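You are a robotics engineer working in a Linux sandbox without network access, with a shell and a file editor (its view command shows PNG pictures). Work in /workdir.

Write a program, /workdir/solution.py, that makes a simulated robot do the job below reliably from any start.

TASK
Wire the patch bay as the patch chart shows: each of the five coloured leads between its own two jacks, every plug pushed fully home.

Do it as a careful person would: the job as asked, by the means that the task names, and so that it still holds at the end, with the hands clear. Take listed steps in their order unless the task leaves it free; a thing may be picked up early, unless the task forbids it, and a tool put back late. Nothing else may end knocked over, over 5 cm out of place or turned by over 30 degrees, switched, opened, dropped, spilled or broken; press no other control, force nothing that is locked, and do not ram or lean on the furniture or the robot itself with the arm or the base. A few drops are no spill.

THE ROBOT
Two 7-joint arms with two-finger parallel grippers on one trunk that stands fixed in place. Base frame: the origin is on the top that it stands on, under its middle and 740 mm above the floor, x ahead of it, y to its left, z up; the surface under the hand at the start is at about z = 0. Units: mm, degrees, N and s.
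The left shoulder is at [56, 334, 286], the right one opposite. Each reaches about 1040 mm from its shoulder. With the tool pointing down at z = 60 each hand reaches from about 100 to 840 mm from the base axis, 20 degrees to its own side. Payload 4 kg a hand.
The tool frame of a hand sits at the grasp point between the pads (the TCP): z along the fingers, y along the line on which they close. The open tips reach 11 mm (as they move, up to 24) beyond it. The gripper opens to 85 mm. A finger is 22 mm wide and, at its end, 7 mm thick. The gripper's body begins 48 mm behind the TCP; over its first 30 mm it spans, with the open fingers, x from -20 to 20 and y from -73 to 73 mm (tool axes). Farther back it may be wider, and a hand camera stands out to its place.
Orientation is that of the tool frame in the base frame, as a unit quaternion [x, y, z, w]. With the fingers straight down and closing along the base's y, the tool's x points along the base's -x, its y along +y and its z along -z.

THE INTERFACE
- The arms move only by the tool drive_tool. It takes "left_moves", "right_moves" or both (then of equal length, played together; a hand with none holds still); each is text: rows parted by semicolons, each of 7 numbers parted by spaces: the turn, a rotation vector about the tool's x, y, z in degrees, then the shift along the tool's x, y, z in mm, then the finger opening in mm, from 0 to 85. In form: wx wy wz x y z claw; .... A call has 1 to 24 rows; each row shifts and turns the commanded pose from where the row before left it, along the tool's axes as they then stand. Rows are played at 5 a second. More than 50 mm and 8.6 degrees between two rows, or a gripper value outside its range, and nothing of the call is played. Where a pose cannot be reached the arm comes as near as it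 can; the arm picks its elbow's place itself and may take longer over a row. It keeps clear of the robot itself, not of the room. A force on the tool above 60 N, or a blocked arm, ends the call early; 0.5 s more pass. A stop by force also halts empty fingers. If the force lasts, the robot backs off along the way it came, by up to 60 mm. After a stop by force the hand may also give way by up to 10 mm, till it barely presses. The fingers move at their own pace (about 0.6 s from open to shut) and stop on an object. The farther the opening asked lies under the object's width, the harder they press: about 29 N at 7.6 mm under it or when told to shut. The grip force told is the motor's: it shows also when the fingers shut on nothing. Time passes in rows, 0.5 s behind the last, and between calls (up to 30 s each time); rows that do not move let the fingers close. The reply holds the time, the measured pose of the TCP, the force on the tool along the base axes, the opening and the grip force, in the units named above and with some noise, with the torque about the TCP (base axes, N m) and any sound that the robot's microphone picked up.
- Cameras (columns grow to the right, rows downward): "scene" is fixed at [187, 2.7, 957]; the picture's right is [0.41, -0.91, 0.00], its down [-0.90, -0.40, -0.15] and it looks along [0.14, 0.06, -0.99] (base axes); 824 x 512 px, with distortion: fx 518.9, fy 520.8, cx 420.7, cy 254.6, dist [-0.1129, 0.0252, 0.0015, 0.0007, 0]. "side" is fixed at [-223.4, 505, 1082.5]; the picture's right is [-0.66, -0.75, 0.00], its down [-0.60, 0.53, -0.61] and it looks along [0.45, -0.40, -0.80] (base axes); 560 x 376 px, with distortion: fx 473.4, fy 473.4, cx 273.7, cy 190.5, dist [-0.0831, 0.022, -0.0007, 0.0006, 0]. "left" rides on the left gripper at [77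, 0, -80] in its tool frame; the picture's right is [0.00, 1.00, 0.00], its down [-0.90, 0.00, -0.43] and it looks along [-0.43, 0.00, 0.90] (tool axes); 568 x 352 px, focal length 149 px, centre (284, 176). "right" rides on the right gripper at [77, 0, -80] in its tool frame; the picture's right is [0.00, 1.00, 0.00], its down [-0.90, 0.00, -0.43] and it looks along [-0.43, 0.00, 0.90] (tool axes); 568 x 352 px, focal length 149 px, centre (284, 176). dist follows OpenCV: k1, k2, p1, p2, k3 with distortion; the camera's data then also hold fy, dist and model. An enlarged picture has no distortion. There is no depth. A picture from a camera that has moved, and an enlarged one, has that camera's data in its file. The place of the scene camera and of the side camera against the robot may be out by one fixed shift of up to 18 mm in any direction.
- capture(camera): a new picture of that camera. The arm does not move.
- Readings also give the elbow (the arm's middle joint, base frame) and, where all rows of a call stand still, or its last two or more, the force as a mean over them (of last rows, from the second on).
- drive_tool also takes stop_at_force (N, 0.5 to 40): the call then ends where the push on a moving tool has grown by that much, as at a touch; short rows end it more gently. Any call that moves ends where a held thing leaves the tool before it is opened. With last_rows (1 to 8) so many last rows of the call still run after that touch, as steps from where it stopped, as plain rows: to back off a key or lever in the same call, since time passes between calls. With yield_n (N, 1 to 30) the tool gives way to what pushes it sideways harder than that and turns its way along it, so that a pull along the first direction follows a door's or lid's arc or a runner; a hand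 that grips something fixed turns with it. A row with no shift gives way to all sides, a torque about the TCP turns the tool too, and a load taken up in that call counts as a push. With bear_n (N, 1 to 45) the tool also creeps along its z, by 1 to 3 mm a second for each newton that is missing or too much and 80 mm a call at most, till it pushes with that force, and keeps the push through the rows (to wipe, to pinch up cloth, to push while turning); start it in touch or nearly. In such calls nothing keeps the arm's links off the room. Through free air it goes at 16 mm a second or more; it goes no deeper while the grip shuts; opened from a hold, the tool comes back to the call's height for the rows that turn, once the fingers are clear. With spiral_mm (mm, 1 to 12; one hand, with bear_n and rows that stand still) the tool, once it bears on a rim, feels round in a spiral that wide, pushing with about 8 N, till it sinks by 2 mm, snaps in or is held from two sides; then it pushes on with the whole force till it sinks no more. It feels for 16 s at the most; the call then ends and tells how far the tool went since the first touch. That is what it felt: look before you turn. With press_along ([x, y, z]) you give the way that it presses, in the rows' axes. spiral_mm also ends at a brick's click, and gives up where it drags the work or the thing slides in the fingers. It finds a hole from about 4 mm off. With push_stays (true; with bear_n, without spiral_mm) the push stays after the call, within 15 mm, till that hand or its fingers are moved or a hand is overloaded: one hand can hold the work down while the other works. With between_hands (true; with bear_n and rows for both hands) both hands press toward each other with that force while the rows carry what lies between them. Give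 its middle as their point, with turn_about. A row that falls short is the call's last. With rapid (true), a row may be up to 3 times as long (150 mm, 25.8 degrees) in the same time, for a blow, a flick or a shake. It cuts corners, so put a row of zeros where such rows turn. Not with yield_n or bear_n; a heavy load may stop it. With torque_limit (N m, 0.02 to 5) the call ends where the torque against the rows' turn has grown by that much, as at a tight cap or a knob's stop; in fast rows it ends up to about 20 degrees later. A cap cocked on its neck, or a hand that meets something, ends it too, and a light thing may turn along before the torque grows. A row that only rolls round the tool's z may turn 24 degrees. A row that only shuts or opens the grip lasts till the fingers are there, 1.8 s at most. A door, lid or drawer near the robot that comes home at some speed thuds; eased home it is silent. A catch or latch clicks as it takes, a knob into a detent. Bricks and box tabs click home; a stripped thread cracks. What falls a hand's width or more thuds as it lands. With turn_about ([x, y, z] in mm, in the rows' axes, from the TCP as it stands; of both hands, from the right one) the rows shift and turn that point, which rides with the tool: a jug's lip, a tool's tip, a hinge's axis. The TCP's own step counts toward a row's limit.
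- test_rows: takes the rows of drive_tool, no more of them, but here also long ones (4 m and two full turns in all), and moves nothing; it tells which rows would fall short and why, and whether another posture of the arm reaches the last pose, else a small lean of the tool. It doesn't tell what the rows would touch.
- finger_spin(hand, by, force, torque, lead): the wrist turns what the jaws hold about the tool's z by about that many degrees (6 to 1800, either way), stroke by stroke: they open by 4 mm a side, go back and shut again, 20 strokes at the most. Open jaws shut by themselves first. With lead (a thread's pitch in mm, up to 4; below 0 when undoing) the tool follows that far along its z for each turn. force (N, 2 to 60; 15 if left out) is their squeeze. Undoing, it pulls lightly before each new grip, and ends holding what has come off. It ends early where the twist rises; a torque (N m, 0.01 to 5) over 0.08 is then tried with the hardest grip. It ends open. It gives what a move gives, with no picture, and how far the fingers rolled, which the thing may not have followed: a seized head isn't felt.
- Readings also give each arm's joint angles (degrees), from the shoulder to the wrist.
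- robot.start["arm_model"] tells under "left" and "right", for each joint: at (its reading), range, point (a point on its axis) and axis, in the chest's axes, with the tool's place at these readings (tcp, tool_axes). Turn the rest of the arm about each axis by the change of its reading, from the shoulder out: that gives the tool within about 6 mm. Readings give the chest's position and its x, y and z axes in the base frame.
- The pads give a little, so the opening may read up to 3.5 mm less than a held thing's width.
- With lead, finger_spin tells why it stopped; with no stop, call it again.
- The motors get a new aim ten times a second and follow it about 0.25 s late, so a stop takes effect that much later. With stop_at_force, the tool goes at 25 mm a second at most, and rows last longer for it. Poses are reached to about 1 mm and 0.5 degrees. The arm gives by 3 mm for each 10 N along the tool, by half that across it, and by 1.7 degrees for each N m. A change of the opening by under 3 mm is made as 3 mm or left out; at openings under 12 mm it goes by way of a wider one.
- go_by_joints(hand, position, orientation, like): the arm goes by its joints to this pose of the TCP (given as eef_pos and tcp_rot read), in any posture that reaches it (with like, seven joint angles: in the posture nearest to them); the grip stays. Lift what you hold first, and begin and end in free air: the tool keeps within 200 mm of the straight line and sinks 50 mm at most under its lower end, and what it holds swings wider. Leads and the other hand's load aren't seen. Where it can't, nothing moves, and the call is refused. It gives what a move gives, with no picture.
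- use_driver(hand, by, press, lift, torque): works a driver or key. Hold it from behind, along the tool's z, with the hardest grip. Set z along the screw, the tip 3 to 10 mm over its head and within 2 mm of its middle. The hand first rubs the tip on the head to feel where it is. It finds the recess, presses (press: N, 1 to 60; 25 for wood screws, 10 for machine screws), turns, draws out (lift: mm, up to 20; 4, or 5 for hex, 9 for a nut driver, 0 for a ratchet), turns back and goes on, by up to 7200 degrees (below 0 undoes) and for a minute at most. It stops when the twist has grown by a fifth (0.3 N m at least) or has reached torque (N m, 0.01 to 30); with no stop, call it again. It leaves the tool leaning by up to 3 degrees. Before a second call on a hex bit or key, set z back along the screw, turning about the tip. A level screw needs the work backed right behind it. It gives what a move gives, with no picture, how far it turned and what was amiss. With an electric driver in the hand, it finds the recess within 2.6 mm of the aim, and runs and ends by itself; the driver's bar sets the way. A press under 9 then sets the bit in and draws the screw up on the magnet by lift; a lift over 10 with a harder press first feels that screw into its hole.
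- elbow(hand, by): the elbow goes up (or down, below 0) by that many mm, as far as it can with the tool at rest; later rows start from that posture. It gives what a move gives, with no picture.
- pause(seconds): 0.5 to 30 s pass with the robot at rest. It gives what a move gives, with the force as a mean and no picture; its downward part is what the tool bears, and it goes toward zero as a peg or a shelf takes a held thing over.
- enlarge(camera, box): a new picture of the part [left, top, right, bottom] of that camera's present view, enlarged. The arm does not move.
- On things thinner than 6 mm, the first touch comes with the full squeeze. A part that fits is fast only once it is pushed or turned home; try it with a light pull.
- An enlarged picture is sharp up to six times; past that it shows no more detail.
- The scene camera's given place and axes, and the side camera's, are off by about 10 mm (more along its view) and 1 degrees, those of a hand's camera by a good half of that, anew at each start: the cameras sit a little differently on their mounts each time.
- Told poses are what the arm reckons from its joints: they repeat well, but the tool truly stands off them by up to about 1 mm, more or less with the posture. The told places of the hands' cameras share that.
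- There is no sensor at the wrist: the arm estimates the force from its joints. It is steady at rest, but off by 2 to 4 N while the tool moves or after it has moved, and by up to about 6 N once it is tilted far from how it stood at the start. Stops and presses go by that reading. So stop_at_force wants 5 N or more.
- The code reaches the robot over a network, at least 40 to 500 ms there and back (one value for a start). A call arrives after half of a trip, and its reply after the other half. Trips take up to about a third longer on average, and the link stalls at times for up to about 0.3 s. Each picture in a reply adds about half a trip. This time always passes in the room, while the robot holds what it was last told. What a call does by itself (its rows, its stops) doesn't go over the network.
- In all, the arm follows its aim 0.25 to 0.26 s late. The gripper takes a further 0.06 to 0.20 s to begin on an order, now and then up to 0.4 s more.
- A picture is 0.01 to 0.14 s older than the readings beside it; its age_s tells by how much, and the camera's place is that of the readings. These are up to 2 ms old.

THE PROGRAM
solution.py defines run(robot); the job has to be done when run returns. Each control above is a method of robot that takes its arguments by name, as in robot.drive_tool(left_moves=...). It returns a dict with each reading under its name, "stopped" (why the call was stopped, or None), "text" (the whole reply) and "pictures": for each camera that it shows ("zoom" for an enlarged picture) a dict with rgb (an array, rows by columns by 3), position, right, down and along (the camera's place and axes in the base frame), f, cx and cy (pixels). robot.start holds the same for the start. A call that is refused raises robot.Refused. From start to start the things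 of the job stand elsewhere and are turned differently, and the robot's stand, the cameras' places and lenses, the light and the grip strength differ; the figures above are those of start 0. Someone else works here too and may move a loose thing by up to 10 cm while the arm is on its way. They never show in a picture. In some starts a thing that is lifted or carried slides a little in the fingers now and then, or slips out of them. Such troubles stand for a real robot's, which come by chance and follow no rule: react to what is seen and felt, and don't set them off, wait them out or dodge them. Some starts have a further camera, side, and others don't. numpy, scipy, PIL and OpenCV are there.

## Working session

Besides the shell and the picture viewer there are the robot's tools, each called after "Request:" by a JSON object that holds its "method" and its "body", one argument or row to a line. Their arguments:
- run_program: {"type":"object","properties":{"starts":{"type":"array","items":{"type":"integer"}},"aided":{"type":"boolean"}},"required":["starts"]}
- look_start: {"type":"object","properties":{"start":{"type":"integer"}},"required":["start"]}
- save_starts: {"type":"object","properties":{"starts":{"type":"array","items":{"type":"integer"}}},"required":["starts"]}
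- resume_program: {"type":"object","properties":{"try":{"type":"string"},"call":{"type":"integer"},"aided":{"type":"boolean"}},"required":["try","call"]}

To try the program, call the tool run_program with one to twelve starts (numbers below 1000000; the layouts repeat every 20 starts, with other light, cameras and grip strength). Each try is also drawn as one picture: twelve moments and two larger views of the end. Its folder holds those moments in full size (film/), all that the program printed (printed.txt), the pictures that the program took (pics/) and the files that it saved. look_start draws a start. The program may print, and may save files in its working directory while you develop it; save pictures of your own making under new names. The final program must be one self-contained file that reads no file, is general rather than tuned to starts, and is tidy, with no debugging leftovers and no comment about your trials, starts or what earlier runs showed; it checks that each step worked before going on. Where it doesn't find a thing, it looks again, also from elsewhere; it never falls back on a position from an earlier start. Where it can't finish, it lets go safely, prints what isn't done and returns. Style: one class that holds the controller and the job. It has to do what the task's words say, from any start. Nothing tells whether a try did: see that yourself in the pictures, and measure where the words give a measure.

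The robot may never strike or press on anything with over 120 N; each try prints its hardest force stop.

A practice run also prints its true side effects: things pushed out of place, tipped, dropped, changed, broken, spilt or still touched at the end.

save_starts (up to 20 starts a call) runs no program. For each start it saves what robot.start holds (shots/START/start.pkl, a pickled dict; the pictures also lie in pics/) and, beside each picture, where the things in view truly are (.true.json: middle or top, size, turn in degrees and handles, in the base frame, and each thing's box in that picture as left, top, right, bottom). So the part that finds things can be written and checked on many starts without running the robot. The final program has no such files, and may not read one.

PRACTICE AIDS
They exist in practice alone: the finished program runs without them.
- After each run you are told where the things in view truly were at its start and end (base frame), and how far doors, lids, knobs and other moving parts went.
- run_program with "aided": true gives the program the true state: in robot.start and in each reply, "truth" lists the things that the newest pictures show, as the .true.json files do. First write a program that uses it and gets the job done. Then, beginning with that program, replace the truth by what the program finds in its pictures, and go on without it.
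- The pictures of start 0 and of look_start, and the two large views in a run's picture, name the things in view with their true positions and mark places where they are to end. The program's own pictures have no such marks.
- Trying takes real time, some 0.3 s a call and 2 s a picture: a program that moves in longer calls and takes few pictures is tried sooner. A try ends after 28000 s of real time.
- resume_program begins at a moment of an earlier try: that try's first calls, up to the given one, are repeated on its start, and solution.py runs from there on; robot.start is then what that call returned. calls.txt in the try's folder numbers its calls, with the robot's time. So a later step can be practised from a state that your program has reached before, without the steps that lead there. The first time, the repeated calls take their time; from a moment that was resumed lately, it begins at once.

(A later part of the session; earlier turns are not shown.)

```bash
cd /workdir && cat src/f_plan.py src/g_job.py
```

```text
    # ------------------------------------------------------------ grasps

    @staticmethod
    def hold_for(angle, depth=6.0):
        """The hold with the plug at this angle and its axis this deep in the pads."""
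        way = hold_way(np.array([0.0, 0.0, 0.0, angle, 0.0]))
        down = np.sign(angle) * np.array([-way[2], 0.0, way[0]])
        line = (abs(down[0]) * PAD_HALF + down[2] * PAD_END - depth) * down + np.outer(np.arange(-40, 40, 0.1), way)
        on_pad = line[(np.abs(line[:, 0]) <= PAD_HALF) & (line[:, 2] <= PAD_END)]
        return np.r_[on_pad.mean(0) + AHEAD * way, angle, 0.0]

    @staticmethod
    def grasp_stance(plug, hold, roll=0.0):
        """The stances that take plugs in a hold, rolled about the plug's axis from right above it."""
        way, held = pin_way(plug), hold_way(hold)
        across, roll = np.cross(UP, level(plug[..., 3])), np.radians(roll)[..., None]
        down = np.cos(roll) * np.cross(across, way) + np.sin(roll) * across
        held_down = np.sign(hold[3]) * unit(np.array([-held[2], 0, held[0]]))
        axes = (np.stack([np.broadcast_to(way, down.shape), down, np.cross(way, down)], -1)
                @ np.array([held, held_down, np.cross(held, held_down)]))
        return stance_of(plug[..., :3] - axes @ held_point(hold), axes)

    def grasps(self, hand, plug, angle, margin=2.0):
        """The grasps of a plug at an angle that have room, each as deep as the things round it allow."""
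        tips = np.array([[x, y, PAD_END] for x in (-PAD_HALF, PAD_HALF) for y in (-GAP / 2 - 7, GAP / 2 + 7)])
        others = [other for plugs in self.loose.values() for other in plugs if np.linalg.norm(other[:3] - plug[:3]) > 10]
        rolls, found = np.arange(-180.0, 180.0, 6.0), {}
        for depth in np.arange(3.0, 8.1, 0.5):
            hold = self.hold_for(angle, depth)
            stances = self.grasp_stance(plug, hold, rolls)
            axes = axes_of(stances)
            corners = stances[:, None, :3] + tips @ axes.transpose(0, 2, 1)
            fits = np.flatnonzero(np.all(corners[..., 2] > self.floor_under(corners) + 0.7, 1)
                                  & (axes[:, 2, 2] < -0.3) & (np.abs(stances[:, 4]) < 45))
            rooms = self.hand_clearance(hand, stances[fits, :3], axes[fits])
            balls = stances[fits, None, :3] + HAND_BALLS[:, :3] @ axes[fits].transpose(0, 2, 1)
            crowds = np.full(len(fits), 20.0)
            for other in others:
                apart = to_segment(balls, *plug_points(other, (BOOT_END, PIN_TIP - 5))) - HAND_BALLS[:, 3]
                crowds = np.minimum(crowds, apart.min(1) - BARREL_RADIUS)
            costs = (1.5 * ramp(rooms, 8, 0) + 2 * ramp(crowds, 3, -5) + max(6 - depth, 0) / 2 - depth / 50
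                     + np.abs(stances[fits, 4]) / 30 + self.loop_cost(stances[fits]))
            for k, room, cost in zip(fits, rooms, costs):
                if room > margin and (k not in found or cost < found[k]["cost"]):
                    found[k] = {"stance": stances[k], "hold": hold, "roll": rolls[k], "cost": cost}
        return sorted(found.values(), key=lambda grasp: grasp["cost"])

    def keep_reachable(self, hand, choices):
        return [choice for choice, can in zip(choices, self.reachable(hand, [c["stance"] for c in choices])) if can]

    def best_grasps(self, hand, plug, angle, count):
        """A few reachable grasps that differ plainly in their roll, each with the route down to it."""
        kept = []
        for grasp in self.keep_reachable(hand, self.grasps(hand, plug, angle)):
            if len(kept) < count and all(abs(wrap(grasp["roll"] - other["roll"])) > 20 for other in kept):
                route = self.approach(hand, grasp["stance"])
                kept += [dict(grasp, route=route)] if route else []
        return kept

    def approach(self, hand, stance):
        """The stances from the two for a last look at a plug down to its grasp; None if there is no room."""
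        for rise in (0.0, 30.0, 60.0):
            looks = side_steps(shifted(stance, rise * UP - (95 + rise) * axes_of(stance)[:, 2]), 50.0)
            route = [*looks, shifted(stance, (40 + rise) * UP), stance]
            if self.route_clearance(hand, looks) > 8 and self.route_clearance(hand, route) >= 0:
                return route
        return None

    # ------------------------------------------------------------ ways for a held plug

    def insertions(self, hand, jack, hold, margin=0.0):
        """The ways to stand a held plug in a jack that leave the hand room: its stance at home, and a cost."""
        tip, home = held_point(hold, PIN_TIP), self.on_bay(JACKS[jack]) - UP * PIN_LENGTH
        stances = np.array([stance_with(tip, home, heading, -hold[3], hold[4])
                            for heading in self.bay[2] + np.arange(0, 360, 15)])
        rooms = self.hand_clearance(hand, stances[:, :3], axes_of(stances))
        costs = 2 * ramp(rooms, 7, 0) + self.loop_cost(stances)
        return [{"stance": stance, "cost": cost} for stance, cost, room in zip(stances, costs, rooms) if room >= margin]

    def homes(self, hand, colour, hold, margin=0.0):
        """The insertions of a held plug, in each open jack of its lead, that the arm can reach."""
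        return self.keep_reachable(hand, [dict(way, jack=jack) for jack in self.open_jacks(colour)
                                          for way in self.insertions(hand, jack, hold, margin)])

    @staticmethod
    def over(home):
        """The stance in which a plug is held right over the jack that it is home in at this one."""
        return shifted(home, UP * (PIN_LENGTH + HOVER))

    @staticmethod
    def windings(stance, heading):
        """A stance once for each sensible way of turning to it from a heading."""
        turns = [turn for turn in wrap(stance[3] - heading) + np.array([-360, 0, 360]) if abs(turn) < 240]
        return [np.r_[stance[:3], heading + turn, stance[4:]] for turn in turns]

    def lifted(self, stance, colour, height):
        """A stance raised to a height, or as far as the cord lets it where the lead's other plug is seated."""
        for jack in self.wiring[colour]:
            if jack in self.seated:
                away = np.linalg.norm(stance[:2] - self.on_bay(JACKS[jack])[:2])
                height = min(height, 90 + np.sqrt(max(CORD_REACH ** 2 - away ** 2, 80 ** 2)))
        return raised(stance, height)

    def deliveries(self, colour, start, homes, others):
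        """Options that carry a plug from a stance, over the cords of the finished leads, to one of these homes."""
        options = []
        for way in homes:
            drag = sum(np.linalg.norm(other[:2] - self.on_bay(JACKS[way["jack"]])[:2]) for other in others) / 100
            for home in self.windings(way["stance"], start[3]):
                for height, cost in ((SAFE_Z + 10, 0.0), (180.0, 2.0)) if len(self.seated) > 1 else ((180.0, 0.0),):
                    over = self.over(home)
                    route = [self.lifted(start, colour, height), self.lifted(over, colour, height), over, home]
                    options.append({"jack": way["jack"], "route": route,
                                    "cost": way["cost"] + drag + cost + abs(home[3] - start[3]) / 120})
        return options

    def resting_places(self, hand, colour, plug):
        """Flat poses near a plug, on open desk and within its cord's reach, that suit a grasp for its jack."""
        others = [other for plugs in self.loose.values() for other in plugs if other is not plug]
        anchors = [self.on_bay(JACKS[jack]) for jack in self.wiring[colour] if jack in self.seated]
        spots = np.r_[plug[:2], BARREL_RADIUS] + grid((200, 200), 25).reshape(-1, 3)
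        known = np.vstack([*self.desk, [0, 0], self.chart[:2], self.on_bay(grid(BAY_HALF, 67).reshape(-1, 3))[:, :2]])
        desk = cv2.convexHull(known.astype(np.float32))
        poses = np.array([[*spot, plug[3] + turn, 0] for spot in spots for turn in np.arange(-150, 181, 30.0)
                          if cv2.pointPolygonTest(desk, tuple(spot[:2]), True) > -10]).reshape(-1, 5)
        lengths = plug_points(poses, (-60, -20, 20, 55))
        good = np.minimum(self.room_distance(lengths), self.body_distance(hand, lengths)).min(1) > 25
        for other in others:
            good &= to_segment(lengths, *plug_points(other, (BOOT_END, PIN_TIP))).min(1) > 35
        costs = np.linalg.norm(poses[:, :2] - plug[:2], axis=1) / 80 + np.abs(poses[:, 3] - plug[3]) / 90
        for end in anchors + [other[:3] for other in self.loose[colour] if other is not plug]:
            slack = end - lengths[:, 0]
            good &= np.linalg.norm(slack, axis=1) < 200
            costs += ramp(np.sum(unit(slack) * pin_way(poses), 1), -0.2, 0.8)
        if not good.any():
            return []
        poses, costs, usual = poses[good], costs[good], self.hold_for(45.0)
        stances = self.grasp_stance(poses, usual)
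        handover = np.full(len(poses), np.inf)
        for taker in self.mounts:
            if self.homes(taker, colour, usual, 2.0):
                free = np.flatnonzero(self.hand_clearance(taker, stances[:, :3], axes_of(stances)) > 18)
                free = free[self.reachable(taker, stances[free])]
                handover[free] = np.minimum(handover[free], 0.0 if taker == hand else 1.0 + 3 * len(anchors))
        costs += handover + self.loop_cost(stances)
        return [(poses[k], costs[k]) for k in np.argsort(costs)[:25] if np.isfinite(costs[k])]

    def layings(self, colour, plug, start, hold, places):
        """Options that carry a plug from a stance to one of these resting places."""
        options = []
        for place, cost in places:
            way = plug_points(np.linspace(plug, place, 10)[2:], (BOOT_END, 0, PIN_TIP))
            height = start[2] + 30 if plug[2] < 45 and self.room_distance(way).min() > 4 else SAFE_Z
            for end in self.windings(self.grasp_stance(place + [0, 0, 2, 0, 0], hold), start[3]):
                route = [self.lifted(start, colour, height), self.lifted(end, colour, height), end]
                options.append({"route": route, "place": place, "cost": cost + (height == SAFE_Z)})
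        return options

    def picks(self, hand, colour):
        """Options that take one of a lead's loose plugs straight to one of its open jacks."""
        options = []
        for angle, angle_cost in INSERTION_ANGLES:
            homes = self.homes(hand, colour, self.hold_for(angle), 2.0)
            for plug in self.loose[colour] if homes else ():
                others = [other for other in self.loose[colour] if other is not plug]
                for grasp in self.best_grasps(hand, plug, angle, 4):
                    options += [dict(way, hand=hand, plug=plug, grasp=grasp, route=grasp["route"] + way["route"],
                                     cost=angle_cost + grasp["cost"] + way["cost"])
                                for way in self.deliveries(colour, grasp["stance"], homes, others)]
        return options

    def shifts(self, hand, colour):
        """Options that take one of a lead's loose plugs to where it can be grasped anew for its jack."""
        options = []
        for plug in self.loose[colour]:
            places = self.resting_places(hand, colour, plug)
            grasps = [dict(grasp, cost=grasp["cost"] + abs(abs(angle) - 90) / 90 + 2 * (angle < 0))
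                      for angle in (45.0, 70.0, 90.0, 110.0, 135.0, -45.0, -70.0, -90.0, -110.0, -135.0)
                      for grasp in self.best_grasps(hand, plug, angle, 2)]
            for grasp in sorted(grasps, key=lambda each: each["cost"])[:8]:
                options += [dict(way, hand=hand, plug=plug, grasp=grasp, route=grasp["route"] + way["route"],
                                 cost=grasp["cost"] + way["cost"])
                            for way in self.layings(colour, plug, grasp["stance"], grasp["hold"], places)]
        return options

    # ------------------------------------------------------------ handling

    def holds_plug(self, hand):
        return 9.0 < self.readings[hand + "_opening"] < 17.0

    def held_plug(self, hand, hold):
        """The pose of the plug that a hand holds."""
        place, axes = self.tool(hand)
        way = axes @ hold_way(hold)
        heading = heading_of(way) if way[2] > -0.95 else self.stance(hand)[3]
        return np.r_[place + axes @ held_point(hold), heading, np.degrees(np.arcsin(way[2]))]

    def pin_tip(self, hand, hold):
        place, axes = self.tool(hand)
        return place + axes @ held_point(hold, PIN_TIP)

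    def take(self, plan, colour):
        """Looks at a plan's plug from close by and grasps it; the hold, or None with the hand empty."""
        hand, route = plan["hand"], plan["route"]
        if self.openings[hand] != GAP:
            self.set_fingers(hand, GAP)
        pictures = self.begin(plan) and self.take_pair(hand, route[:2], plan["plug"][:3], 65.0)
        if not pictures:
            return None
        self.look_for_bay(hand)
        self.note_plugs(pictures, [colour])
        plug = min(self.loose[colour], key=lambda plug: np.linalg.norm(plug[:3] - plan["plug"][:3]), default=None)
        if plug is None or np.linalg.norm(plug[:3] - plan["plug"][:3]) > 20:
            return None
        options = []
        for grasp in self.grasps(hand, plug, plan["grasp"]["hold"][3], margin=0.0):
            stance = self.windings(grasp["stance"], route[3][3])[0]
            stance[3] = route[3][3] + wrap(stance[3] - route[3][3])
            change = np.linalg.norm(stance[3:] - route[3][3:])
            if change < 25:
                options.append({"route": [stance + route[2] - route[3], shifted(stance, 18 * UP), stance],
                                "hold": grasp["hold"], "cost": grasp["cost"] + change / 40})
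        grasp = self.playable(hand, options)
        if not grasp:
            return None
        if self.move(hand, grasp["route"][:2], step=30.0) and self.move(hand, grasp["route"][2:], step=5.0, stop_at_force=10):
            self.set_fingers(hand, 0.0)
            if self.holds_plug(hand):
                self.loose[colour] = [other for other in self.loose[colour] if other is not plug]
                return grasp["hold"]
        self.let_go(hand)
        return None

    def let_go(self, hand):
        """Opens the fingers and draws the hand back along them, out of any cord, and up."""
        self.set_fingers(hand, GAP)
        here = self.stance(hand)
        backs = [shifted(here, 12 * UP - far * axes_of(here)[:, 2]) for far in (150, 110, 70, 35, 0)]
        way = self.playable(hand, [{"route": [back, raised(back, SAFE_Z)], "cost": 2 * k} for k, back in enumerate(backs)])
        self.move(hand, way["route"] if way else [raised(here, SAFE_Z)], step=25.0)

    def carry(self, hand, route):
        """Eases a held plug off what it rests on and takes it along a route; whether it got there."""
        return (self.move(hand, [shifted(self.stance(hand, route[0][3]), 15 * UP)], step=8.0)
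                and self.move(hand, route, step=30.0) and self.holds_plug(hand))

    def line_up(self, hand, colour, jack, grasped):
        """Measures the held plug and the jack and stands the one upright over the other.

        Gives the hold and the stance in which the plug will be home, which is None if that can't be done.
        """
        hold = grasped
        for _ in range(4):
            if not self.holds_plug(hand):
                break
            hold = self.measure_hold(hand, colour, grasped)
            picture = self.photograph(hand, self.on_bay(JACKS[jack]), 85.0)
            if not (self.track_bay(picture) or self.look_for_bay(hand)) or not firm(hold):
                break
            here = self.stance(hand)
            way = self.playable(hand, [
                {"route": [self.over(home), home], "cost": way["cost"] + abs(home[3] - here[3]) / 25}
                for way in self.insertions(hand, jack, hold) for home in self.windings(way["stance"], here[3])])
            if not way:
                break
            over, home = way["route"]
            if np.linalg.norm((over - here)[:2]) < 25 and np.linalg.norm((over - here)[3:]) < 9:
                return hold, shifted(home, self.jack_place(picture, jack) - self.on_bay(JACKS[jack]))
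            self.move(hand, [over], step=30.0)
        return hold, None

    def enter(self, hand, hold, home, offsets):
        """Feels for the jack's mouth at these offsets; the stance for home once the pin is in, or None."""
        for offset in offsets:
            aim = shifted(home, turned(home[3]) @ np.r_[offset, 0])
            if not self.move(hand, [shifted(aim, UP * (PIN_LENGTH + 5))], step=25.0) or not self.holds_plug(hand):
                return None
            self.move(hand, [shifted(aim, UP * (PIN_LENGTH - 8))], step=2.5, stop_at_force=7)
            if self.pin_tip(hand, hold)[2] < BAY_TOP - 4.5:
                return aim
            self.move(hand, [shifted(self.stance(hand, home[3]), 8 * UP)])
        return None

    def push_home(self, hand, home):
        """Pushes the pin down its jack and eases off; whether the plug went home."""
        self.snapped = False
        self.move(hand, [shifted(home, -7 * UP)], step=4.0, stop_at_force=22)
        short = self.stance(hand)[2] - home[2]
        push = self.readings[hand + "_contact_force"][2]
        if not self.snapped and push < 24:
            self.move(hand, [shifted(self.stance(hand), -4 * UP)], step=2.0, stop_at_force=12)
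            short = self.stance(hand)[2] - home[2]
            push = self.readings[hand + "_contact_force"][2]
        self.last_push = (self.snapped, short, push)
        self.move(hand, [shifted(self.stance(hand), UP * 0.18 * max(push, 0))])
        return (self.snapped or short < 1.5) and self.holds_plug(hand)

    def plug_in(self, hand, colour, jack, grasped):
        """Puts the plug that is held over a jack into it and notes it as seated; its last known hold."""
        for offsets in SEARCHES:
            hold, home = self.line_up(hand, colour, jack, grasped)
            if home is None:
                break
            aim = self.enter(hand, hold, home, offsets)
            if aim is not None and self.push_home(hand, aim):
                self.seated[jack] = colour
                break
            self.move(hand, [raised(self.stance(hand), self.over(home)[2])], step=15.0)
        return hold

    def lay_down(self, hand, colour, hold):
        """Lays the held plug on open desk, still in the fingers; False if no good place is within reach."""
        here, plug = self.stance(hand), self.held_plug(hand, hold)
        way = self.playable(hand, self.layings(colour, plug, here, hold, self.resting_places(hand, colour, plug)))
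        if way:
            self.carry(hand, [*way["route"][:2], shifted(way["route"][2], 15 * UP)])
        low = self.stance(hand)
        drop = min(self.held_plug(hand, hold)[2] - BARREL_RADIUS, self.pin_tip(hand, hold)[2] - PIN_RADIUS)
        while drop > 0 and self.route_clearance(hand, [low, shifted(low, -drop * UP)]) < 0:
            drop -= 5
        self.move(hand, [shifted(low, -max(drop, 0) * UP)], step=5.0, stop_at_force=7)
        return bool(way)

    def regrip(self, hand, colour, hold):
        """Takes a plug that lies between the fingers anew for its jack, keeping it caged; the hold, or None."""
        here, plug = self.stance(hand), self.held_plug(hand, hold)
        if hold[3] < 20 or plug[2] > BARREL_RADIUS + 5 or not self.holds_plug(hand):
            return None
        plug[2], plug[4] = BARREL_RADIUS, 0.0
        options = []
        for angle, angle_cost in INSERTION_ANGLES:
            sweep = [self.grasp_stance(plug, self.hold_for(between))
                     for between in np.linspace(hold[3], angle, int(abs(hold[3] - angle) / 6) + 2)]
            sweep = [np.r_[stance[:3], here[3] + wrap(stance[3] - here[3]), stance[4:]] for stance in sweep]
            homes = self.homes(hand, colour, self.hold_for(angle), 2.0)
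            options += [{"sweep": sweep, "angle": angle, "route": sweep + way["route"], "cost": angle_cost + way["cost"]}
                        for way in self.deliveries(colour, sweep[-1], homes, self.loose[colour])]
        way = self.playable(hand, options)
        if not way:
            return None
        self.set_fingers(hand, CAGE)
        if not self.move(hand, way["sweep"], stop_at_force=10):
            return None
        self.set_fingers(hand, 0.0)
        return self.hold_for(way["angle"]) if self.holds_plug(hand) else None

    def deliver(self, hand, colour, hold):
        """Gets a held plug into a jack, with a fresh grip where its hold won't do; else lays it down."""
        seated = len(self.seated)
        for jack in self.open_jacks(colour):
            off = self.pin_tip(hand, hold) - self.on_bay(JACKS[jack])
            if np.linalg.norm(off[:2]) < 4 and off[2] < -4 and self.push_home(
                    hand, shifted(self.stance(hand), -UP * (PIN_LENGTH + off[2]))):
                self.seated[jack] = colour
        for regrips in (2, 1, 0):
            if len(self.seated) > seated:
                break
            homes = self.homes(hand, colour, hold) if firm(hold) else []
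            way = self.playable(hand, self.deliveries(colour, self.stance(hand), homes, self.loose[colour]))
            if way and self.carry(hand, way["route"][:-1]):
                hold = self.plug_in(hand, colour, way["jack"], hold)
            if len(self.seated) > seated or not self.holds_plug(hand):
                break
            hold = self.regrip(hand, colour, hold) if self.lay_down(hand, colour, hold) and regrips else None
            if hold is None:
                break
        spot = self.tool(hand)[0]
        self.let_go(hand)
        return spot

    def best_plan(self, colour):
        """The cheapest plan of either hand for one of a lead's loose plugs, with that hand at work; or None."""
        hands = sorted(self.mounts, key=lambda hand: hand != self.active)
        best = (np.inf, None, None)
        for options_for, hand in [(options_for, hand) for options_for in (self.picks, self.shifts) for hand in hands]:
            extra = 1.0 * (hand != self.active) + 4.5 * (options_for == self.shifts)
            if best[0] < extra + 3.0:
                continue
            plan = self.choose(options_for(hand, colour))
            if plan and plan["cost"] + extra < best[0]:
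                best = (plan["cost"] + extra, plan, options_for)
        _, plan, options_for = best
        if plan and plan["hand"] != self.active:
            self.take_turn(plan["hand"])
            return self.choose(options_for(plan["hand"], colour))
        return plan

    def place_one(self, colour):
        """One try at getting one more of a lead's plugs into its jack."""
        if not self.loose[colour]:
            self.search_desk([colour], self.on_bay(JACKS[self.wiring[colour]].mean(0)), 1)
        plan = self.best_plan(colour)
        if not plan:
            self.loose[colour] = []
            return
        hold = self.take(plan, colour)
        if hold is None:
            if not self.loose[colour]:
                self.survey(plan["plug"][:3] * [1, 1, 0])
            return
        seated = len(self.seated)
        spot = self.deliver(plan["hand"], colour, hold)
        if self.open_jacks(colour):
            if len(self.seated) > seated:
                away = (self.loose[colour] + [plan["plug"]])[0][:3] - spot
                spot = spot + away * min(0.8, 140 / np.linalg.norm(away))
            self.loose[colour] = []
            self.survey(spot * [1, 1, 0])

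    # ------------------------------------------------------------ the job

    def find_things(self):
        """Finds the bay and the chart in the first pictures."""
        pictures = list(self.robot.start["pictures"].values())
        found = [self.find_bay(picture, (380, 170), (260, 440)) for picture in pictures]
        self.bay = np.median([bay for bay, share, _ in found if share > 0.7], 0)
        self.chart, _ = self.find_chart(pictures)

    def read_wiring(self):
        """Reads the chart from close by, from another side if it doesn't read plainly."""
        hand = self.active
        for turn in (0, 30, -30, 15, -15):
            middle = self.on_chart(self.chart[None], np.zeros((1, 2)))[0, 0]
            options = self.views_of(hand, middle, 300.0, (25.0, 45.0))
            for option in options:
                option["cost"] = abs(wrap(option["route"][0][3] - self.chart[2] - 90 - turn)) / 20
            plan = self.choose([option for option in options if option["cost"] < 3])
            if plan and self.begin(plan):
                picture = self.photograph(hand, middle, 190.0)
                chart, plainness = self.find_chart([picture])
                if plainness > 0.75:
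                    self.chart = chart
                    self.wiring = self.read_chart(picture)
                    if self.wiring:
                        return True
        return False

    def inspect(self):
        hand, seen_from = self.active, []
        for _ in range(4):
            if not self.fresh_view(hand, self.views_of(hand, self.on_bay(20 * UP), 330.0, (35.0,)), seen_from):
                break
            self.tag = "inspect"
            self.track_bay(self.photograph(hand, self.on_bay(JACKS + 20 * UP), 30.0))

    def run(self):
        self.find_things()
        for hand in HANDS:
            self.take_turn(hand)
            self.calibrate(hand)
        if self.mounts and self.active not in self.mounts:
            self.take_turn(HANDS[self.active == "left"])
        if not self.mounts or not self.read_wiring():
            print("Not done: the bay or the chart could not be made out.")
            return
        self.search_desk(list(self.wiring), None)
        for colour in sorted(self.wiring, key=lambda colour: np.abs(JACKS[self.wiring[colour], 0]).sum()):
            for _ in range(6):
                if self.open_jacks(colour):
                    self.place_one(colour)
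        self.inspect()
        self.park(self.active)
```

```bash
cd /workdir && cat src/d_see.py src/e_plugs.py
```

```text
    # ------------------------------------------------------------ pictures

    def corrected(self, picture, mount):
        """The picture with its camera's place and axes set right by a mount's shift and turn."""
        axes = np.column_stack([picture["right"], picture["down"], picture["along"]])
        right, down, along = (axes @ Rotation.from_rotvec(mount[3:], degrees=True).as_matrix()).T
        return dict(picture, position=picture["position"] + axes @ mount[:3], right=right, down=down, along=along)

    def told_camera(self, hand):
        """The hand's camera as it stands now, from its place on the tool at the start."""
        start = self.robot.start
        first = start["pictures"][hand]
        place, axes = self.tool(hand)
        turn = axes @ Rotation.from_quat(start[hand + "_tcp_rot"]).as_matrix().T
        return dict(first, position=place + turn @ (first["position"] - start[hand + "_eef_pos"]),
                    **{axis: turn @ first[axis] for axis in ("right", "down", "along")})

    def photograph(self, hand, points, radius):
        """An enlarged picture of these points and of what lies within the radius round them."""
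        mount = self.mounts.get(hand, np.zeros(6))
        camera = self.corrected(self.told_camera(hand), mount)
        around = np.reshape(points, (-1, 1, 3)) + radius * np.array(
            [camera["right"], -camera["right"], camera["down"], -camera["down"]])
        pixels = project(camera, around.reshape(-1, 3))
        size = np.array(camera["rgb"].shape[1::-1], float)
        low, high = np.clip(pixels.min(0), 0, size), np.clip(pixels.max(0), 0, size)
        half = size / 2 * np.clip(((high - low) / size).max(), 1 / 6, 1)
        middle = np.clip((low + high) / 2, half, size - half)
        box = [int(x) for x in np.rint(np.r_[middle - half, middle + half])]
        told = self.robot.enlarge(camera=hand, box=box)["pictures"]["zoom"]
        return dict(self.corrected(told, mount), cast=self.casts.get(hand))

    def views_of(self, hand, target, distance, slants=(0.0, 20.0, 35.0), sweep=0.0):
        """Options that hold the hand's camera this far from a target and then sweep it sideways."""
        options = []
        for heading in self.stance(hand)[3] + np.arange(-180.0, 180.0, 22.5):
            for slant in slants:
                stance = stance_with(CAMERA_AT + [0, 0, distance], target, heading, slant)
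                route = side_steps(stance, sweep)
                if self.route_clearance(hand, route) > 10:
                    options.append({"hand": hand, "route": route, "cost": slant / 30 + self.loop_cost(stance[None])[0]})
        return options

    def fresh_view(self, hand, options, seen_from):
        """Goes to the view that differs most from the last few, and adds it to them; False if there is none."""
        for option in options if seen_from else ():
            apart = Rotation.from_matrix(axes_of(option["route"][0])) * Rotation.concatenate(seen_from[-4:]).inv()
            option["cost"] = -np.minimum(np.degrees(apart.magnitude()), 100).min() / 15
        plan = self.choose(options)
        if plan:
            self.begin(plan)
            seen_from.append(Rotation.from_matrix(self.tool(hand)[1]))
        return bool(plan)

    def search(self, score, start, spread, rounds=12, count=200):
        """Climbs a score by random trials in a narrowing cloud; the best trial and its score."""
        best, cloud = np.array(start, float), np.diag(np.square(spread, dtype=float))
        for _ in range(rounds):
            trials = self.random.multivariate_normal(best, cloud, count)
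            trials[0] = best
            scores = score(trials)
            order = np.argsort(-scores)
            steps = trials[order[:count // 8]] - best
            best, cloud = trials[order[0]], 0.25 * cloud + 0.6 * steps.T @ steps / len(steps)
        return best, scores[order[0]]

    # ------------------------------------------------------------ the bay

    @staticmethod
    def ring_map(grey, step):
        """How much each pixel of a top view looks like the middle of a jack, from -1 to 1."""
        reach = int(11 / step)
        radius = np.hypot(*np.mgrid[-reach:reach + 1, -reach:reach + 1]) * step
        ring = (ramp(radius, 2.7, 4.3) * ramp(radius, 8.8, 7.2)).astype(np.float32)
        seen = cv2.erode((grey > 0).astype(np.float32), np.ones(radius.shape))
        return np.pad(cv2.matchTemplate(grey, ring, cv2.TM_CCOEFF_NORMED), reach) * seen

    def find_bay(self, picture, middle, half):
        """The bay's x, y and heading from its grid of jacks, the share of them that show, and the grid's scale."""
        step = 1.5
        points = grid(np.add(half, 114), step) + np.r_[middle, BAY_TOP]
        rings = ramp(self.ring_map(sample(picture, log_grey(picture), points), step), 0.35, 0.75)
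        rings = cv2.GaussianBlur(cv2.dilate(rings, np.ones((3, 3))), (0, 0), 0.7)
        edge, (rows, cols) = int(114 / step), rings.shape
        best = (None, -1.0, 1.0)
        for heading in np.arange(-200.0, -20.0, 1.5):
            for scale in (0.92, 0.96, 1.0, 1.04, 1.08):
                offsets = np.rint(scale * JACKS @ turned(heading).T / step).astype(int)
                total = sum(rings[edge + j:rows - edge + j, edge + i:cols - edge + i] for i, j, _ in offsets)
                _, share, _, (col, row) = cv2.minMaxLoc(total / len(JACKS))
                if share > best[1]:
                    best = (np.r_[points[row + edge, col + edge, :2], heading], share, scale)
        return best

    def ring_sightings(self, picture, bay, scale):
        """The jacks that show plainly in a picture, and their pixels."""
        step, axes = 0.33, turned(bay[2])
        marks, pixels = [], []
        for jack in JACKS:
            middle = np.r_[bay[:2], BAY_TOP] + scale * axes @ jack
            grey = sample(picture, log_grey(picture), middle + scale * grid((19, 19), step) @ axes.T)
            quality, offset = self.peak(self.ring_map(grey, step))
            if quality > 0.7 and grey.min() > 0:
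                marks.append(jack)
                pixels.append(project(picture, middle + scale * axes @ np.r_[offset * step, 0]))
        return np.reshape(marks, (-1, 3)), np.reshape(pixels, (-1, 2))

    @staticmethod
    def peak(match):
        """The height of a map's peak and its place from the map's middle, to a part of a pixel."""
        _, height, _, (col, row) = cv2.minMaxLoc(match)
        if not (0 < row < match.shape[0] - 1 and 0 < col < match.shape[1] - 1):
            return 0.0, np.zeros(2)
        lines = np.array([match[row, col - 1:col + 2], match[row - 1:row + 2, col]])
        fine = (lines[:, 2] - lines[:, 0]) / np.maximum(4 * lines[:, 1] - 2 * lines[:, 0] - 2 * lines[:, 2], 1e-9)
        return height, [col, row] + fine - (np.array(match.shape[::-1]) - 1) / 2

    @staticmethod
    def top_points(pose, marks):
        """Marks of the bay's top in the base frame, for a pose of x, y, heading, rise and two tilts."""
        tilt = Rotation.from_rotvec([pose[4], pose[5], 0], degrees=True).as_matrix()
        return np.r_[pose[:2], BAY_TOP + pose[3]] + marks @ (turned(pose[2]) @ tilt).T

    def calibrate(self, hand):
        """Looks at the jacks from several sides and works out how the hand's camera sits on its mount."""
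        sightings, seen_from = [], []
        for count in range(12):
            distance, slants = (230.0, (-40.0, -30.0)) if count % 2 else (290.0, (0.0, 20.0, 35.0))
            if not self.fresh_view(hand, self.views_of(hand, self.on_bay(np.zeros(3)), distance, slants), seen_from):
                continue
            for radius in (60.0, 170.0):
                picture = self.photograph(hand, self.on_bay(JACKS), radius)
                bay, share, scale = self.find_bay(picture, self.bay[:2], (130, 130))
                if share > 0.6:
                    self.bay = bay
                    marks, pixels = self.ring_sightings(picture, bay, scale)
                    sightings += [(picture, marks, pixels)] * (len(marks) >= 6)
                    break
            if len(sightings) >= 6 and self.fit_mount(hand, sightings[-6:]):
                return True
        return False

    def fit_mount(self, hand, sightings):
        """Fits the camera's mount and the bay's pose to sightings of the jacks; False if they disagree."""
        def misfit(x):
            misses = [(project(self.corrected(picture, x[:6]), self.top_points(x[6:], marks)) - pixels).ravel()
                      for picture, marks, pixels in sightings]
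            return np.r_[np.concatenate(misses), x[:3] / 6, x[3:6] / 1.0, x[9] / 0.5, x[10:] / 0.3]

        fit = least_squares(misfit, np.r_[np.zeros(6), self.bay, np.zeros(3)], loss="soft_l1")
        self.last_quality = np.percentile(np.abs(fit.fun), 85)
        if np.percentile(np.abs(fit.fun), 85) > 1.2:
            return False
        self.mounts[hand], self.bay = fit.x[:6], fit.x[6:9]
        pictures = [self.corrected(picture, fit.x[:6]) for picture, _, _ in sightings]
        self.learn_top(hand, pictures, self.top_points(fit.x[6:], grid(BAY_HALF - [14, 3], MAP_STEP)))
        return True

    def learn_top(self, hand, pictures, points):
        """Notes the camera's cast on the bay's grey top and, the first time, the print on that top."""
        colours = np.vstack([sample(picture, picture["rgb"], points[::8, ::8]).reshape(-1, 3) for picture in pictures])
        self.casts[hand] = np.median(log_hue(colours[colours.max(1) > 0])[:2], 1)
        if self.print_map is None:
            details = [fine_detail(sample(picture, log_grey(picture), points), 4 / MAP_STEP) for picture in pictures]
            self.print_map = np.mean(details, 0).astype(np.float32)

    def match_top(self, picture, bay, reach, shrink, window=np.s_[:, :]):
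        """How well the print on the bay's top fits a picture near a pose, and the shift that fits best."""
        step = MAP_STEP * shrink
        known = cv2.GaussianBlur(self.print_map, (0, 0), shrink / 2)[window][::shrink, ::shrink]
        corner = grid(BAY_HALF - [14, 3], MAP_STEP)[window][0, 0]
        border = int(reach / step)
        rows, cols = np.mgrid[-border:known.shape[0] + border, -border:known.shape[1] + border] * step
        points = self.top_points(np.r_[bay, 0, 0, 0], corner + np.stack([cols, rows, 0 * rows], -1))
        grey = cv2.GaussianBlur(log_grey(picture), (0, 0), shrink / 3)
        seen = fine_detail(sample(picture, grey, points), 4 / step)
        energy = cv2.matchTemplate(seen * seen, np.ones_like(known), cv2.TM_CCORR)
        own = np.sum(known * known)
        quality, offset = self.peak(cv2.matchTemplate(seen, known, cv2.TM_CCORR) / np.sqrt(own * np.maximum(energy, own)))
        return quality, (turned(bay[2]) @ np.r_[offset * step, 0])

    def track_bay(self, picture, reach=12, turns=np.arange(-2.0, 2.1, 1.0), least=0.25):
        """Brings the bay's pose up to date from a picture; False if it doesn't show there."""
        poses = self.bay + np.outer(turns, UP)
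        qualities, shifts = zip(*(self.match_top(picture, pose, reach, 3) for pose in poses))
        best = int(np.argmax(qualities))
        self.last_quality = qualities[best]
        if qualities[best] < least or best in (0, len(poses) - 1):
            return False
        low, high, next_high = qualities[best - 1:best + 2]
        turn = (turns[1] - turns[0]) * (next_high - low) / (4 * high - 2 * low - 2 * next_high)
        self.bay = poses[best] + shifts[best] + turn * UP
        return True

    def look_for_bay(self, hand):
        """Checks on the bay from where the hand is, far round its last pose if need be; whether it shows."""
        picture = self.photograph(hand, self.on_bay(JACKS), 130.0)
        return self.track_bay(picture) or self.track_bay(picture, 140, np.arange(-90.0, 90.1, 1.5), 0.28)

    def jack_place(self, picture, jack):
        """Where a jack is, from the print and the rings near it."""
        col, row = np.rint((JACKS[jack, :2] + BAY_HALF - [14, 3]) / MAP_STEP).astype(int)
        reach = int(42 / MAP_STEP)
        window = np.s_[max(row - reach, 0):row + reach, max(col - reach, 0):col + reach]
        quality, shift = self.match_top(picture, self.bay, 4, 1, window)
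        self.last_quality = (self.last_quality, quality, shift)
        return self.on_bay(JACKS[jack]) + (shift if quality > 0.25 else 0)

    # ------------------------------------------------------------ the chart

    @staticmethod
    def on_chart(charts, spots):
        """Spots of the chart's face, counted from the middle of its diagram, for a batch of chart poses."""
        up_face = spots[:, 1] + CHART_PANEL_AT
        local = np.column_stack([spots[:, 0], up_face * np.sin(CHART_LEAN), up_face * np.cos(CHART_LEAN)])
        return (charts * [1, 1, 0])[:, None] + local @ turned(charts[:, 2]).transpose(0, 2, 1)

    def find_chart(self, pictures):
        """The chart's x, y and heading, from its dark diagram on the pale card, and how plainly it shows."""
        along = np.linspace(-0.9, 0.9, 8)
        rim = np.vstack([[(t, s) for t in along for s in (-1, 1)], [(s, t) for t in along[1:-1] for s in (-1, 1)]])
        normals = np.where(np.abs(rim) == 1, rim, 0)
        dark = [rim * CHART_PANEL_HALF - normals * inset for inset in (3, 8)]
        pale = [rim * CHART_PANEL_HALF + normals * [wide, high] for wide, high in ((4, 3), (30, 5), (65, 4))]
        greys = [cv2.GaussianBlur(log_grey(picture), (0, 0), 1.0) for picture in pictures]

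        def score(charts):
            total = 0.0
            for picture, grey in zip(pictures, greys):
                inside = sample(picture, grey, self.on_chart(charts, np.vstack(dark))).reshape(len(charts), 2, -1)
                outside = sample(picture, grey, self.on_chart(charts, np.vstack(pale))).reshape(len(charts), 3, -1)
                contrast = ramp(outside[:, :, None] - inside[:, None], 0.1, 0.8) * (inside[:, None] > 0)
                total = total + contrast.mean((1, 2, 3))
            return total / len(pictures)

        aside, behind, turn = np.meshgrid(np.arange(-260, 261, 20), np.arange(90, 350, 6), np.arange(-21, 22, 6))
        places = self.on_bay(np.stack([aside, behind, 0 * turn], -1).reshape(-1, 3))
        charts = np.column_stack([places[:, :2], self.bay[2] + turn.ravel()])
        starts = charts[np.argsort(-score(charts))[:4]]
        return max((self.search(score, start, [8, 8, 3]) for start in starts), key=lambda found: found[1])

    def read_chart(self, picture):
        """Each colour's two jacks, from the dots of the diagram; None if they don't read plainly."""
        spots = (CHART_DOTS[:, None] + grid((3, 3), 1.5)[..., :2].reshape(-1, 2)).reshape(-1, 2)
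        colours = sample(picture, picture["rgb"], self.on_chart(self.chart[None], spots)).reshape(len(JACKS), -1, 3)
        red, blue, light = log_hue(np.median(colours, 1), picture["cast"])
        names = list(HUES)
        hues = np.array([HUES[name] for name in names for _ in range(2)])
        cost = np.hypot(red[:, None] - hues[:, 0], blue[:, None] - hues[:, 1])
        whites = [name == "white" for name in names for _ in range(2)]
        cost[:, whites] += (light.max() - light)[:, None]
        dots, slots = linear_sum_assignment(cost)
        if cost[dots, slots].max() > 0.55:
            return None
        return {name: sorted(dots[slots // 2 == k].tolist()) for k, name in enumerate(names)}


    # ------------------------------------------------------------ the plugs

    @staticmethod
    def tint_map(picture, colour):
        """For each pixel, how much it has a lead's colour and how dark it is."""
        red, blue, light = log_hue(cv2.GaussianBlur(picture["rgb"], (0, 0), 0.7), picture["cast"])
        usual = np.percentile(light, 60)
        hue = np.array(HUES[colour])
        if colour == "white":
            tint = ramp(np.hypot(red - hue[0], blue - hue[1]), 0.24, 0.1) * ramp(light, usual - 0.45, usual - 0.1)
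        else:
            along = (red * hue[0] + blue * hue[1]) / np.hypot(*hue)
            tint = ramp(along / np.hypot(*hue), 0.4, 0.68) * ramp(along / (np.hypot(red, blue) + 1e-6), 0.8, 0.92)
        return np.dstack([tint, ramp(light, usual - 0.25, usual - 0.8)]).astype(np.float32)

    @staticmethod
    def plug_score(picture, tints, plugs):
        """How well each of a batch of plug poses fits a picture: about 1 for a true one, 0 for none."""
        middle, axis = plugs[:, :3], pin_way(plugs)
        sight = unit(middle - picture["position"])
        across = unit(np.cross(axis, sight) + 1e-9)
        away, lengthwise = np.cross(across, axis), np.cross(sight, across)
        facing = np.sign(np.sum(axis * sight, 1))[:, None]
        frame = np.stack([axis, across, -facing * away, lengthwise], 1)

        def outline(margins):
            sides = [(t, s * (BARREL_RADIUS + m), 0, 0) for t in (-15, -9, -3, 3, 9, 15) for s in (-1, 1) for m in margins]
            ends = [(t * BARREL_HALF, s * 5.0, t * 4.9, t * m) for t in (-1, 1) for s in (-1, 1) for m in margins]
            return sides + 2 * ends

        def mean_at(spots):
            return sample(picture, tints, middle[:, None] + np.array(spots, float) @ frame).mean(1)

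        inside, outside = mean_at(outline((-0.6, -2.0, -5.0))), mean_at(outline((0.6, 2.0, 4.5)))
        boot, pin = (mean_at([(t * end, 0, 0, 0) for t in (21, 23, 25)]) for end in (-1, 1))
        return inside[:, 0] - outside[:, 0] + 0.2 * (boot[:, 1] - pin[:, 1])

    @staticmethod
    def edge_map(picture, blur):
        """For each pixel, the products of the colour gradients: xx, xy and yy."""
        image = cv2.GaussianBlur(np.sqrt(picture["rgb"].astype(np.float32) + 8), (0, 0), blur)
        gx, gy = (cv2.Scharr(image, -1, *order) * (blur / 32) for order in ((1, 0), (0, 1)))
        return np.dstack([(gx * gx).sum(2), (gx * gy).sum(2), (gy * gy).sum(2)])

    @staticmethod
    def edge_score(picture, edges, plugs):
        """How strong the edges are along the outline of each of a batch of plug poses."""
        middle, axis = plugs[:, None, :3], pin_way(plugs)[:, None]
        t, aside, off, weights = OUTLINE.T
        centres = middle + t[:, None] * axis
        sight = unit(centres - picture["position"])
        across = unit(np.cross(axis, sight) + 1e-9)
        away = np.cross(across, axis)
        side = np.where(OUTLINE_KIND == 1, -np.sign(t * np.sum(axis * sight, -1)), -1.0)
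        points = centres + aside[:, None] * across + (side * off)[..., None] * away
        tangents = np.where(OUTLINE_KIND[:, None] == 0, axis, unit(
            off[:, None] * across - (side * aside)[..., None] * away))
        x, y = np.moveaxis(unit(project(picture, points + tangents) - project(picture, points) + 1e-9), -1, 0)
        xx, xy, yy = np.moveaxis(sample(picture, edges, points, cv2.INTER_CUBIC), -1, 0)
        normal = np.sqrt(np.maximum(y * y * xx - 2 * x * y * xy + x * x * yy, 0))
        along = np.sqrt(np.maximum(x * x * xx + 2 * x * y * xy + y * y * yy, 0))
        return np.log1p(np.maximum(normal - 0.7 * along, 0) / 0.25) @ weights / weights.sum()

    def floor_under(self, points):
        return BAY_TOP * np.all(np.abs(self.in_bay(points)[..., :2]) < BAY_HALF, -1)

    def barrel_rays(self, picture, tints):
        """Rays from the camera to the blobs of a colour that are as thick as a barrel."""
        barrel = picture["f"] * 2 * BARREL_RADIUS / picture["position"][2]
        blobs = cv2.GaussianBlur(tints[..., 0], (0, 0), barrel / 2.2) - cv2.GaussianBlur(tints[..., 0], (0, 0), 2 * barrel)
        size = int(1.5 * barrel) | 1
        rows, cols = np.nonzero((blobs == cv2.dilate(blobs, np.ones((size, size)))) & (blobs > 0.27))
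        best = np.argsort(-blobs[rows, cols])[:12]
        rays = ray_of(picture, np.column_stack([cols[best], rows[best]]))
        return rays[rays[:, 2] < -0.2]

    def plug_scorer(self, pictures, colour):
        """A function that scores plug poses in these pictures: by colour, or by blurred or sharp edges too."""
        tints = [self.tint_map(picture, colour) for picture in pictures]
        for picture in pictures:
            if "edges" not in picture:
                picture["edges"] = [self.edge_map(picture, blur) for blur in (2.2, 1.0)]

        def score(plugs, sharpness=None):
            fits = [self.plug_score(picture, tint, plugs) for picture, tint in zip(pictures, tints)]
            fit = (np.mean(fits, 0) + np.min(fits, 0)) / 2
            if sharpness is None:
                return fit
            edges = [self.edge_score(picture, picture["edges"][sharpness], plugs) for picture in pictures]
            return np.mean(edges, 0) + (1.0, 0.4)[sharpness] * fit

        return score, tints

    def find_plugs(self, pictures, colour):
        """The plugs of a colour that a pair of pictures shows, each with its score, the plainest first."""
        fit_of, tints = self.plug_scorer(pictures, colour)

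        def score(plugs, sharpness=None):
            ends = plug_points(plugs, (-BARREL_HALF, BARREL_HALF, PIN_TIP - 3))
            sunk = np.maximum([4.0, 4.0, 0.0] + self.floor_under(ends) * [1, 1, 0] - ends[..., 2], 0).max(1)
            return fit_of(plugs, sharpness) - 0.02 * sunk

        def polish(start):
            rough, _ = self.search(lambda plugs: score(plugs, 0), start, [1.5, 1.5, 2.5, 4, 9], rounds=6, count=100)
            return self.search(lambda plugs: score(plugs, 1), rough, [0.5, 0.5, 1, 1, 3], rounds=9, count=100)

        heights, headings, rises = (x.ravel() for x in np.meshgrid(
            np.r_[7.0, 14:130:8], np.arange(0, 360, 20.0), [0, -30, 30, -60, -85]))
        found = []
        for picture, tint in zip(pictures, tints):
            origin = picture["position"]
            for ray in self.barrel_rays(picture, tint):
                if any(np.linalg.norm(np.cross(plug[:3] - origin, ray)) < 12 for plug, _, _ in found):
                    continue
                trials = np.column_stack([origin + np.outer((heights - origin[2]) / ray[2], ray), headings, rises])
                scores = score(trials) - 0.001 * np.abs(rises)
                if scores.max() < 0.3:
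                    continue
                plug, fit = self.search(score, trials[np.argmax(scores)], [3, 3, 3, 8, 10], rounds=6, count=100)
                if fit < 0.5 or self.chart_distance(plug[:3]) < 5:
                    continue
                turns = (0, 180) if plug[2] > 18 else (180 * np.argmax(score(plug + np.outer([0, 180], [0, 0, 0, 1, 0]))),)
                tilts = (0, -25, -50, -75) if plug[2] > 18 else (0,)
                plug, edges = max((polish(np.r_[plug[:3], plug[3] + turn, tilt]) for turn in turns for tilt in tilts),
                                  key=lambda pair: pair[1])
                if all(np.linalg.norm(plug[:3] - other[:3]) > 11 for other, _, _ in found):
                    found.append((plug, fit_of(plug[None])[0], edges))
        return sorted(found, key=lambda each: -each[1])

    def open_jacks(self, colour):
        return [jack for jack in self.wiring[colour] if jack not in self.seated]

    def loose_plugs(self, pictures, colour):
        """The plugs of a colour that show plainly in a pair of pictures and are not seated."""
        homes = [self.on_bay(JACKS[jack]) + UP * BARREL_HALF for jack in self.wiring[colour] if jack in self.seated]
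        plugs = [plug for plug, fit, _ in self.find_plugs(pictures, colour)
                 if fit > 0.66 and all(np.linalg.norm(plug[:3] - home) > 14 for home in homes)]
        return [self.settled(plug, pictures) for plug in plugs[:len(self.open_jacks(colour))]]

    def settled(self, plug, pictures):
        """A plug that seems near the surface under it, moved along the line of sight to rest on that surface."""
        ends = plug_points(plug, (-BARREL_HALF, BARREL_HALF, PIN_TIP - 2))
        thickness = np.array([BARREL_RADIUS, BARREL_RADIUS, 0]) * np.cos(np.radians(plug[4])) + [0, 0, 2.5]
        gap = np.min(ends[:, 2] - thickness - self.floor_under(ends))
        sight = plug[:3] - np.mean([picture["position"] for picture in pictures], 0)
        if abs(gap) > np.linalg.norm(sight) / 70:
            return plug
        return np.r_[plug[:3] - gap * sight / min(sight[2], -0.5 * np.linalg.norm(sight)), plug[3:]]

    def take_pair(self, hand, route, target, radius):
        """Pictures of a target from each of two stances, or None if the hand doesn't get there."""
        pictures = []
        for stance in route:
            if not self.move(hand, [stance]):
                return None
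            pictures.append(self.photograph(hand, target, radius))
        return pictures

    def note_plugs(self, pictures, colours):
        """Brings what is known of the loose plugs of these colours up to date from a pair of pictures."""
        def in_view(plug):
            pixels = np.array([project(picture, plug[:3]) / picture["rgb"].shape[1::-1] for picture in pictures])
            return np.all((pixels > 0.08) & (pixels < 0.92))

        for colour in colours:
            seen = self.loose_plugs(pictures, colour)
            unseen = [old for old in self.loose[colour]
                      if not in_view(old) and all(np.linalg.norm(old[:3] - new[:3]) > 15 for new in seen)]
            self.loose[colour] = (seen + unseen)[:len(self.open_jacks(colour))]
            self.desk += [plug[:2] for plug in seen if plug[2] < 10]

    def survey(self, target, radius=190.0, distance=360.0):
        """Looks down on a spot of the desk and notes the bay and the loose plugs; False if no hand can."""
        for hand in (self.active, HANDS[self.active == "left"]):
            if hand != self.active:
                if hand not in self.mounts or not self.choose(self.views_of(hand, target, distance, sweep=90.0)):
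                    break
                self.take_turn(hand)
            plan = self.choose(self.views_of(hand, target, distance, sweep=90.0))
            pictures = plan and self.begin(plan) and self.take_pair(hand, plan["route"], target, radius)
            if pictures:
                if not self.track_bay(pictures[1]):
                    self.look_for_bay(hand)
                self.note_plugs(pictures, [colour for colour in self.wiring if self.open_jacks(colour)])
                return True
        return False

    def search_desk(self, colours, near, enough=2):
        """Surveys spot after spot, beginning near a place, until the loose plugs of these colours are known."""
        spots = self.on_bay(np.array([[x, y, -BAY_TOP] for x, y in (
            (225, -40), (-225, -40), (40, 130), (0, -150), (0, 0), (-190, 110), (230, 110), (-180, -170), (180, -170),
            (380, -30), (-380, -30), (0, -280))], float))
        order = np.arange(len(spots)) * 1000.0 if near is None else np.linalg.norm(spots - near, axis=1)
        for spot in spots[np.argsort(order)]:
            if all(len(self.loose[colour]) >= min(enough, len(self.open_jacks(colour))) for colour in colours):
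                return
            self.survey(spot)

    def measure_hold(self, hand, colour, hold):
        """How the plug sits in the fingers now, if it was last known to sit in this hold."""
        place, axes = self.tool(hand)
        picture = self.photograph(hand, place + np.array([held_point(hold, t) for t in (-26, 46)]) @ axes.T, 16.0)
        edges = [self.edge_map(picture, blur) for blur in (2.2, 1.0)]
        contact = held_point(hold, -AHEAD)

        def score(holds, sharpness):
            ways = hold_way(holds)
            way = ways @ axes.T
            plugs = np.column_stack([place + holds[:, :3] @ axes.T, heading_of(way), np.degrees(np.arcsin(way[:, 2]))])
            moved = held_point(holds, -AHEAD) - contact
            along = np.sum(moved * ways, 1)
            changes = np.column_stack([np.linalg.norm((moved - along[:, None] * ways)[:, ::2], axis=1) / 0.8, along / 2.5,
                                       moved[:, 1] / 1.0, (holds[:, 3:] - hold[3:]) / 2.0])
            return self.edge_score(picture, edges[sharpness], plugs) - 0.025 * np.log1p(changes ** 2 / 3).sum(1)

        def polish(turn, slide):
            start = hold + [0, 0, 0, turn, 0]
            start[:3] = contact + (AHEAD + slide) * hold_way(start)
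            rough, _ = self.search(lambda holds: score(holds, 0), start, [1.5, 0.6, 1.5, 3, 1.5], rounds=6, count=120)
            return self.search(lambda holds: score(holds, 1), rough, [0.7, 0.3, 0.7, 2, 0.7], count=160)

        starts = [(0, slide) for slide in (0, -3, 3, -7, 7)] + [(turn, 0) for turn in (-8, 8, -16, 16, -26, 26, 38)]
        found, fit = max((polish(*start) for start in starts), key=lambda pair: pair[1])
        self.last_hold = (found, 0, fit)
        return found
```

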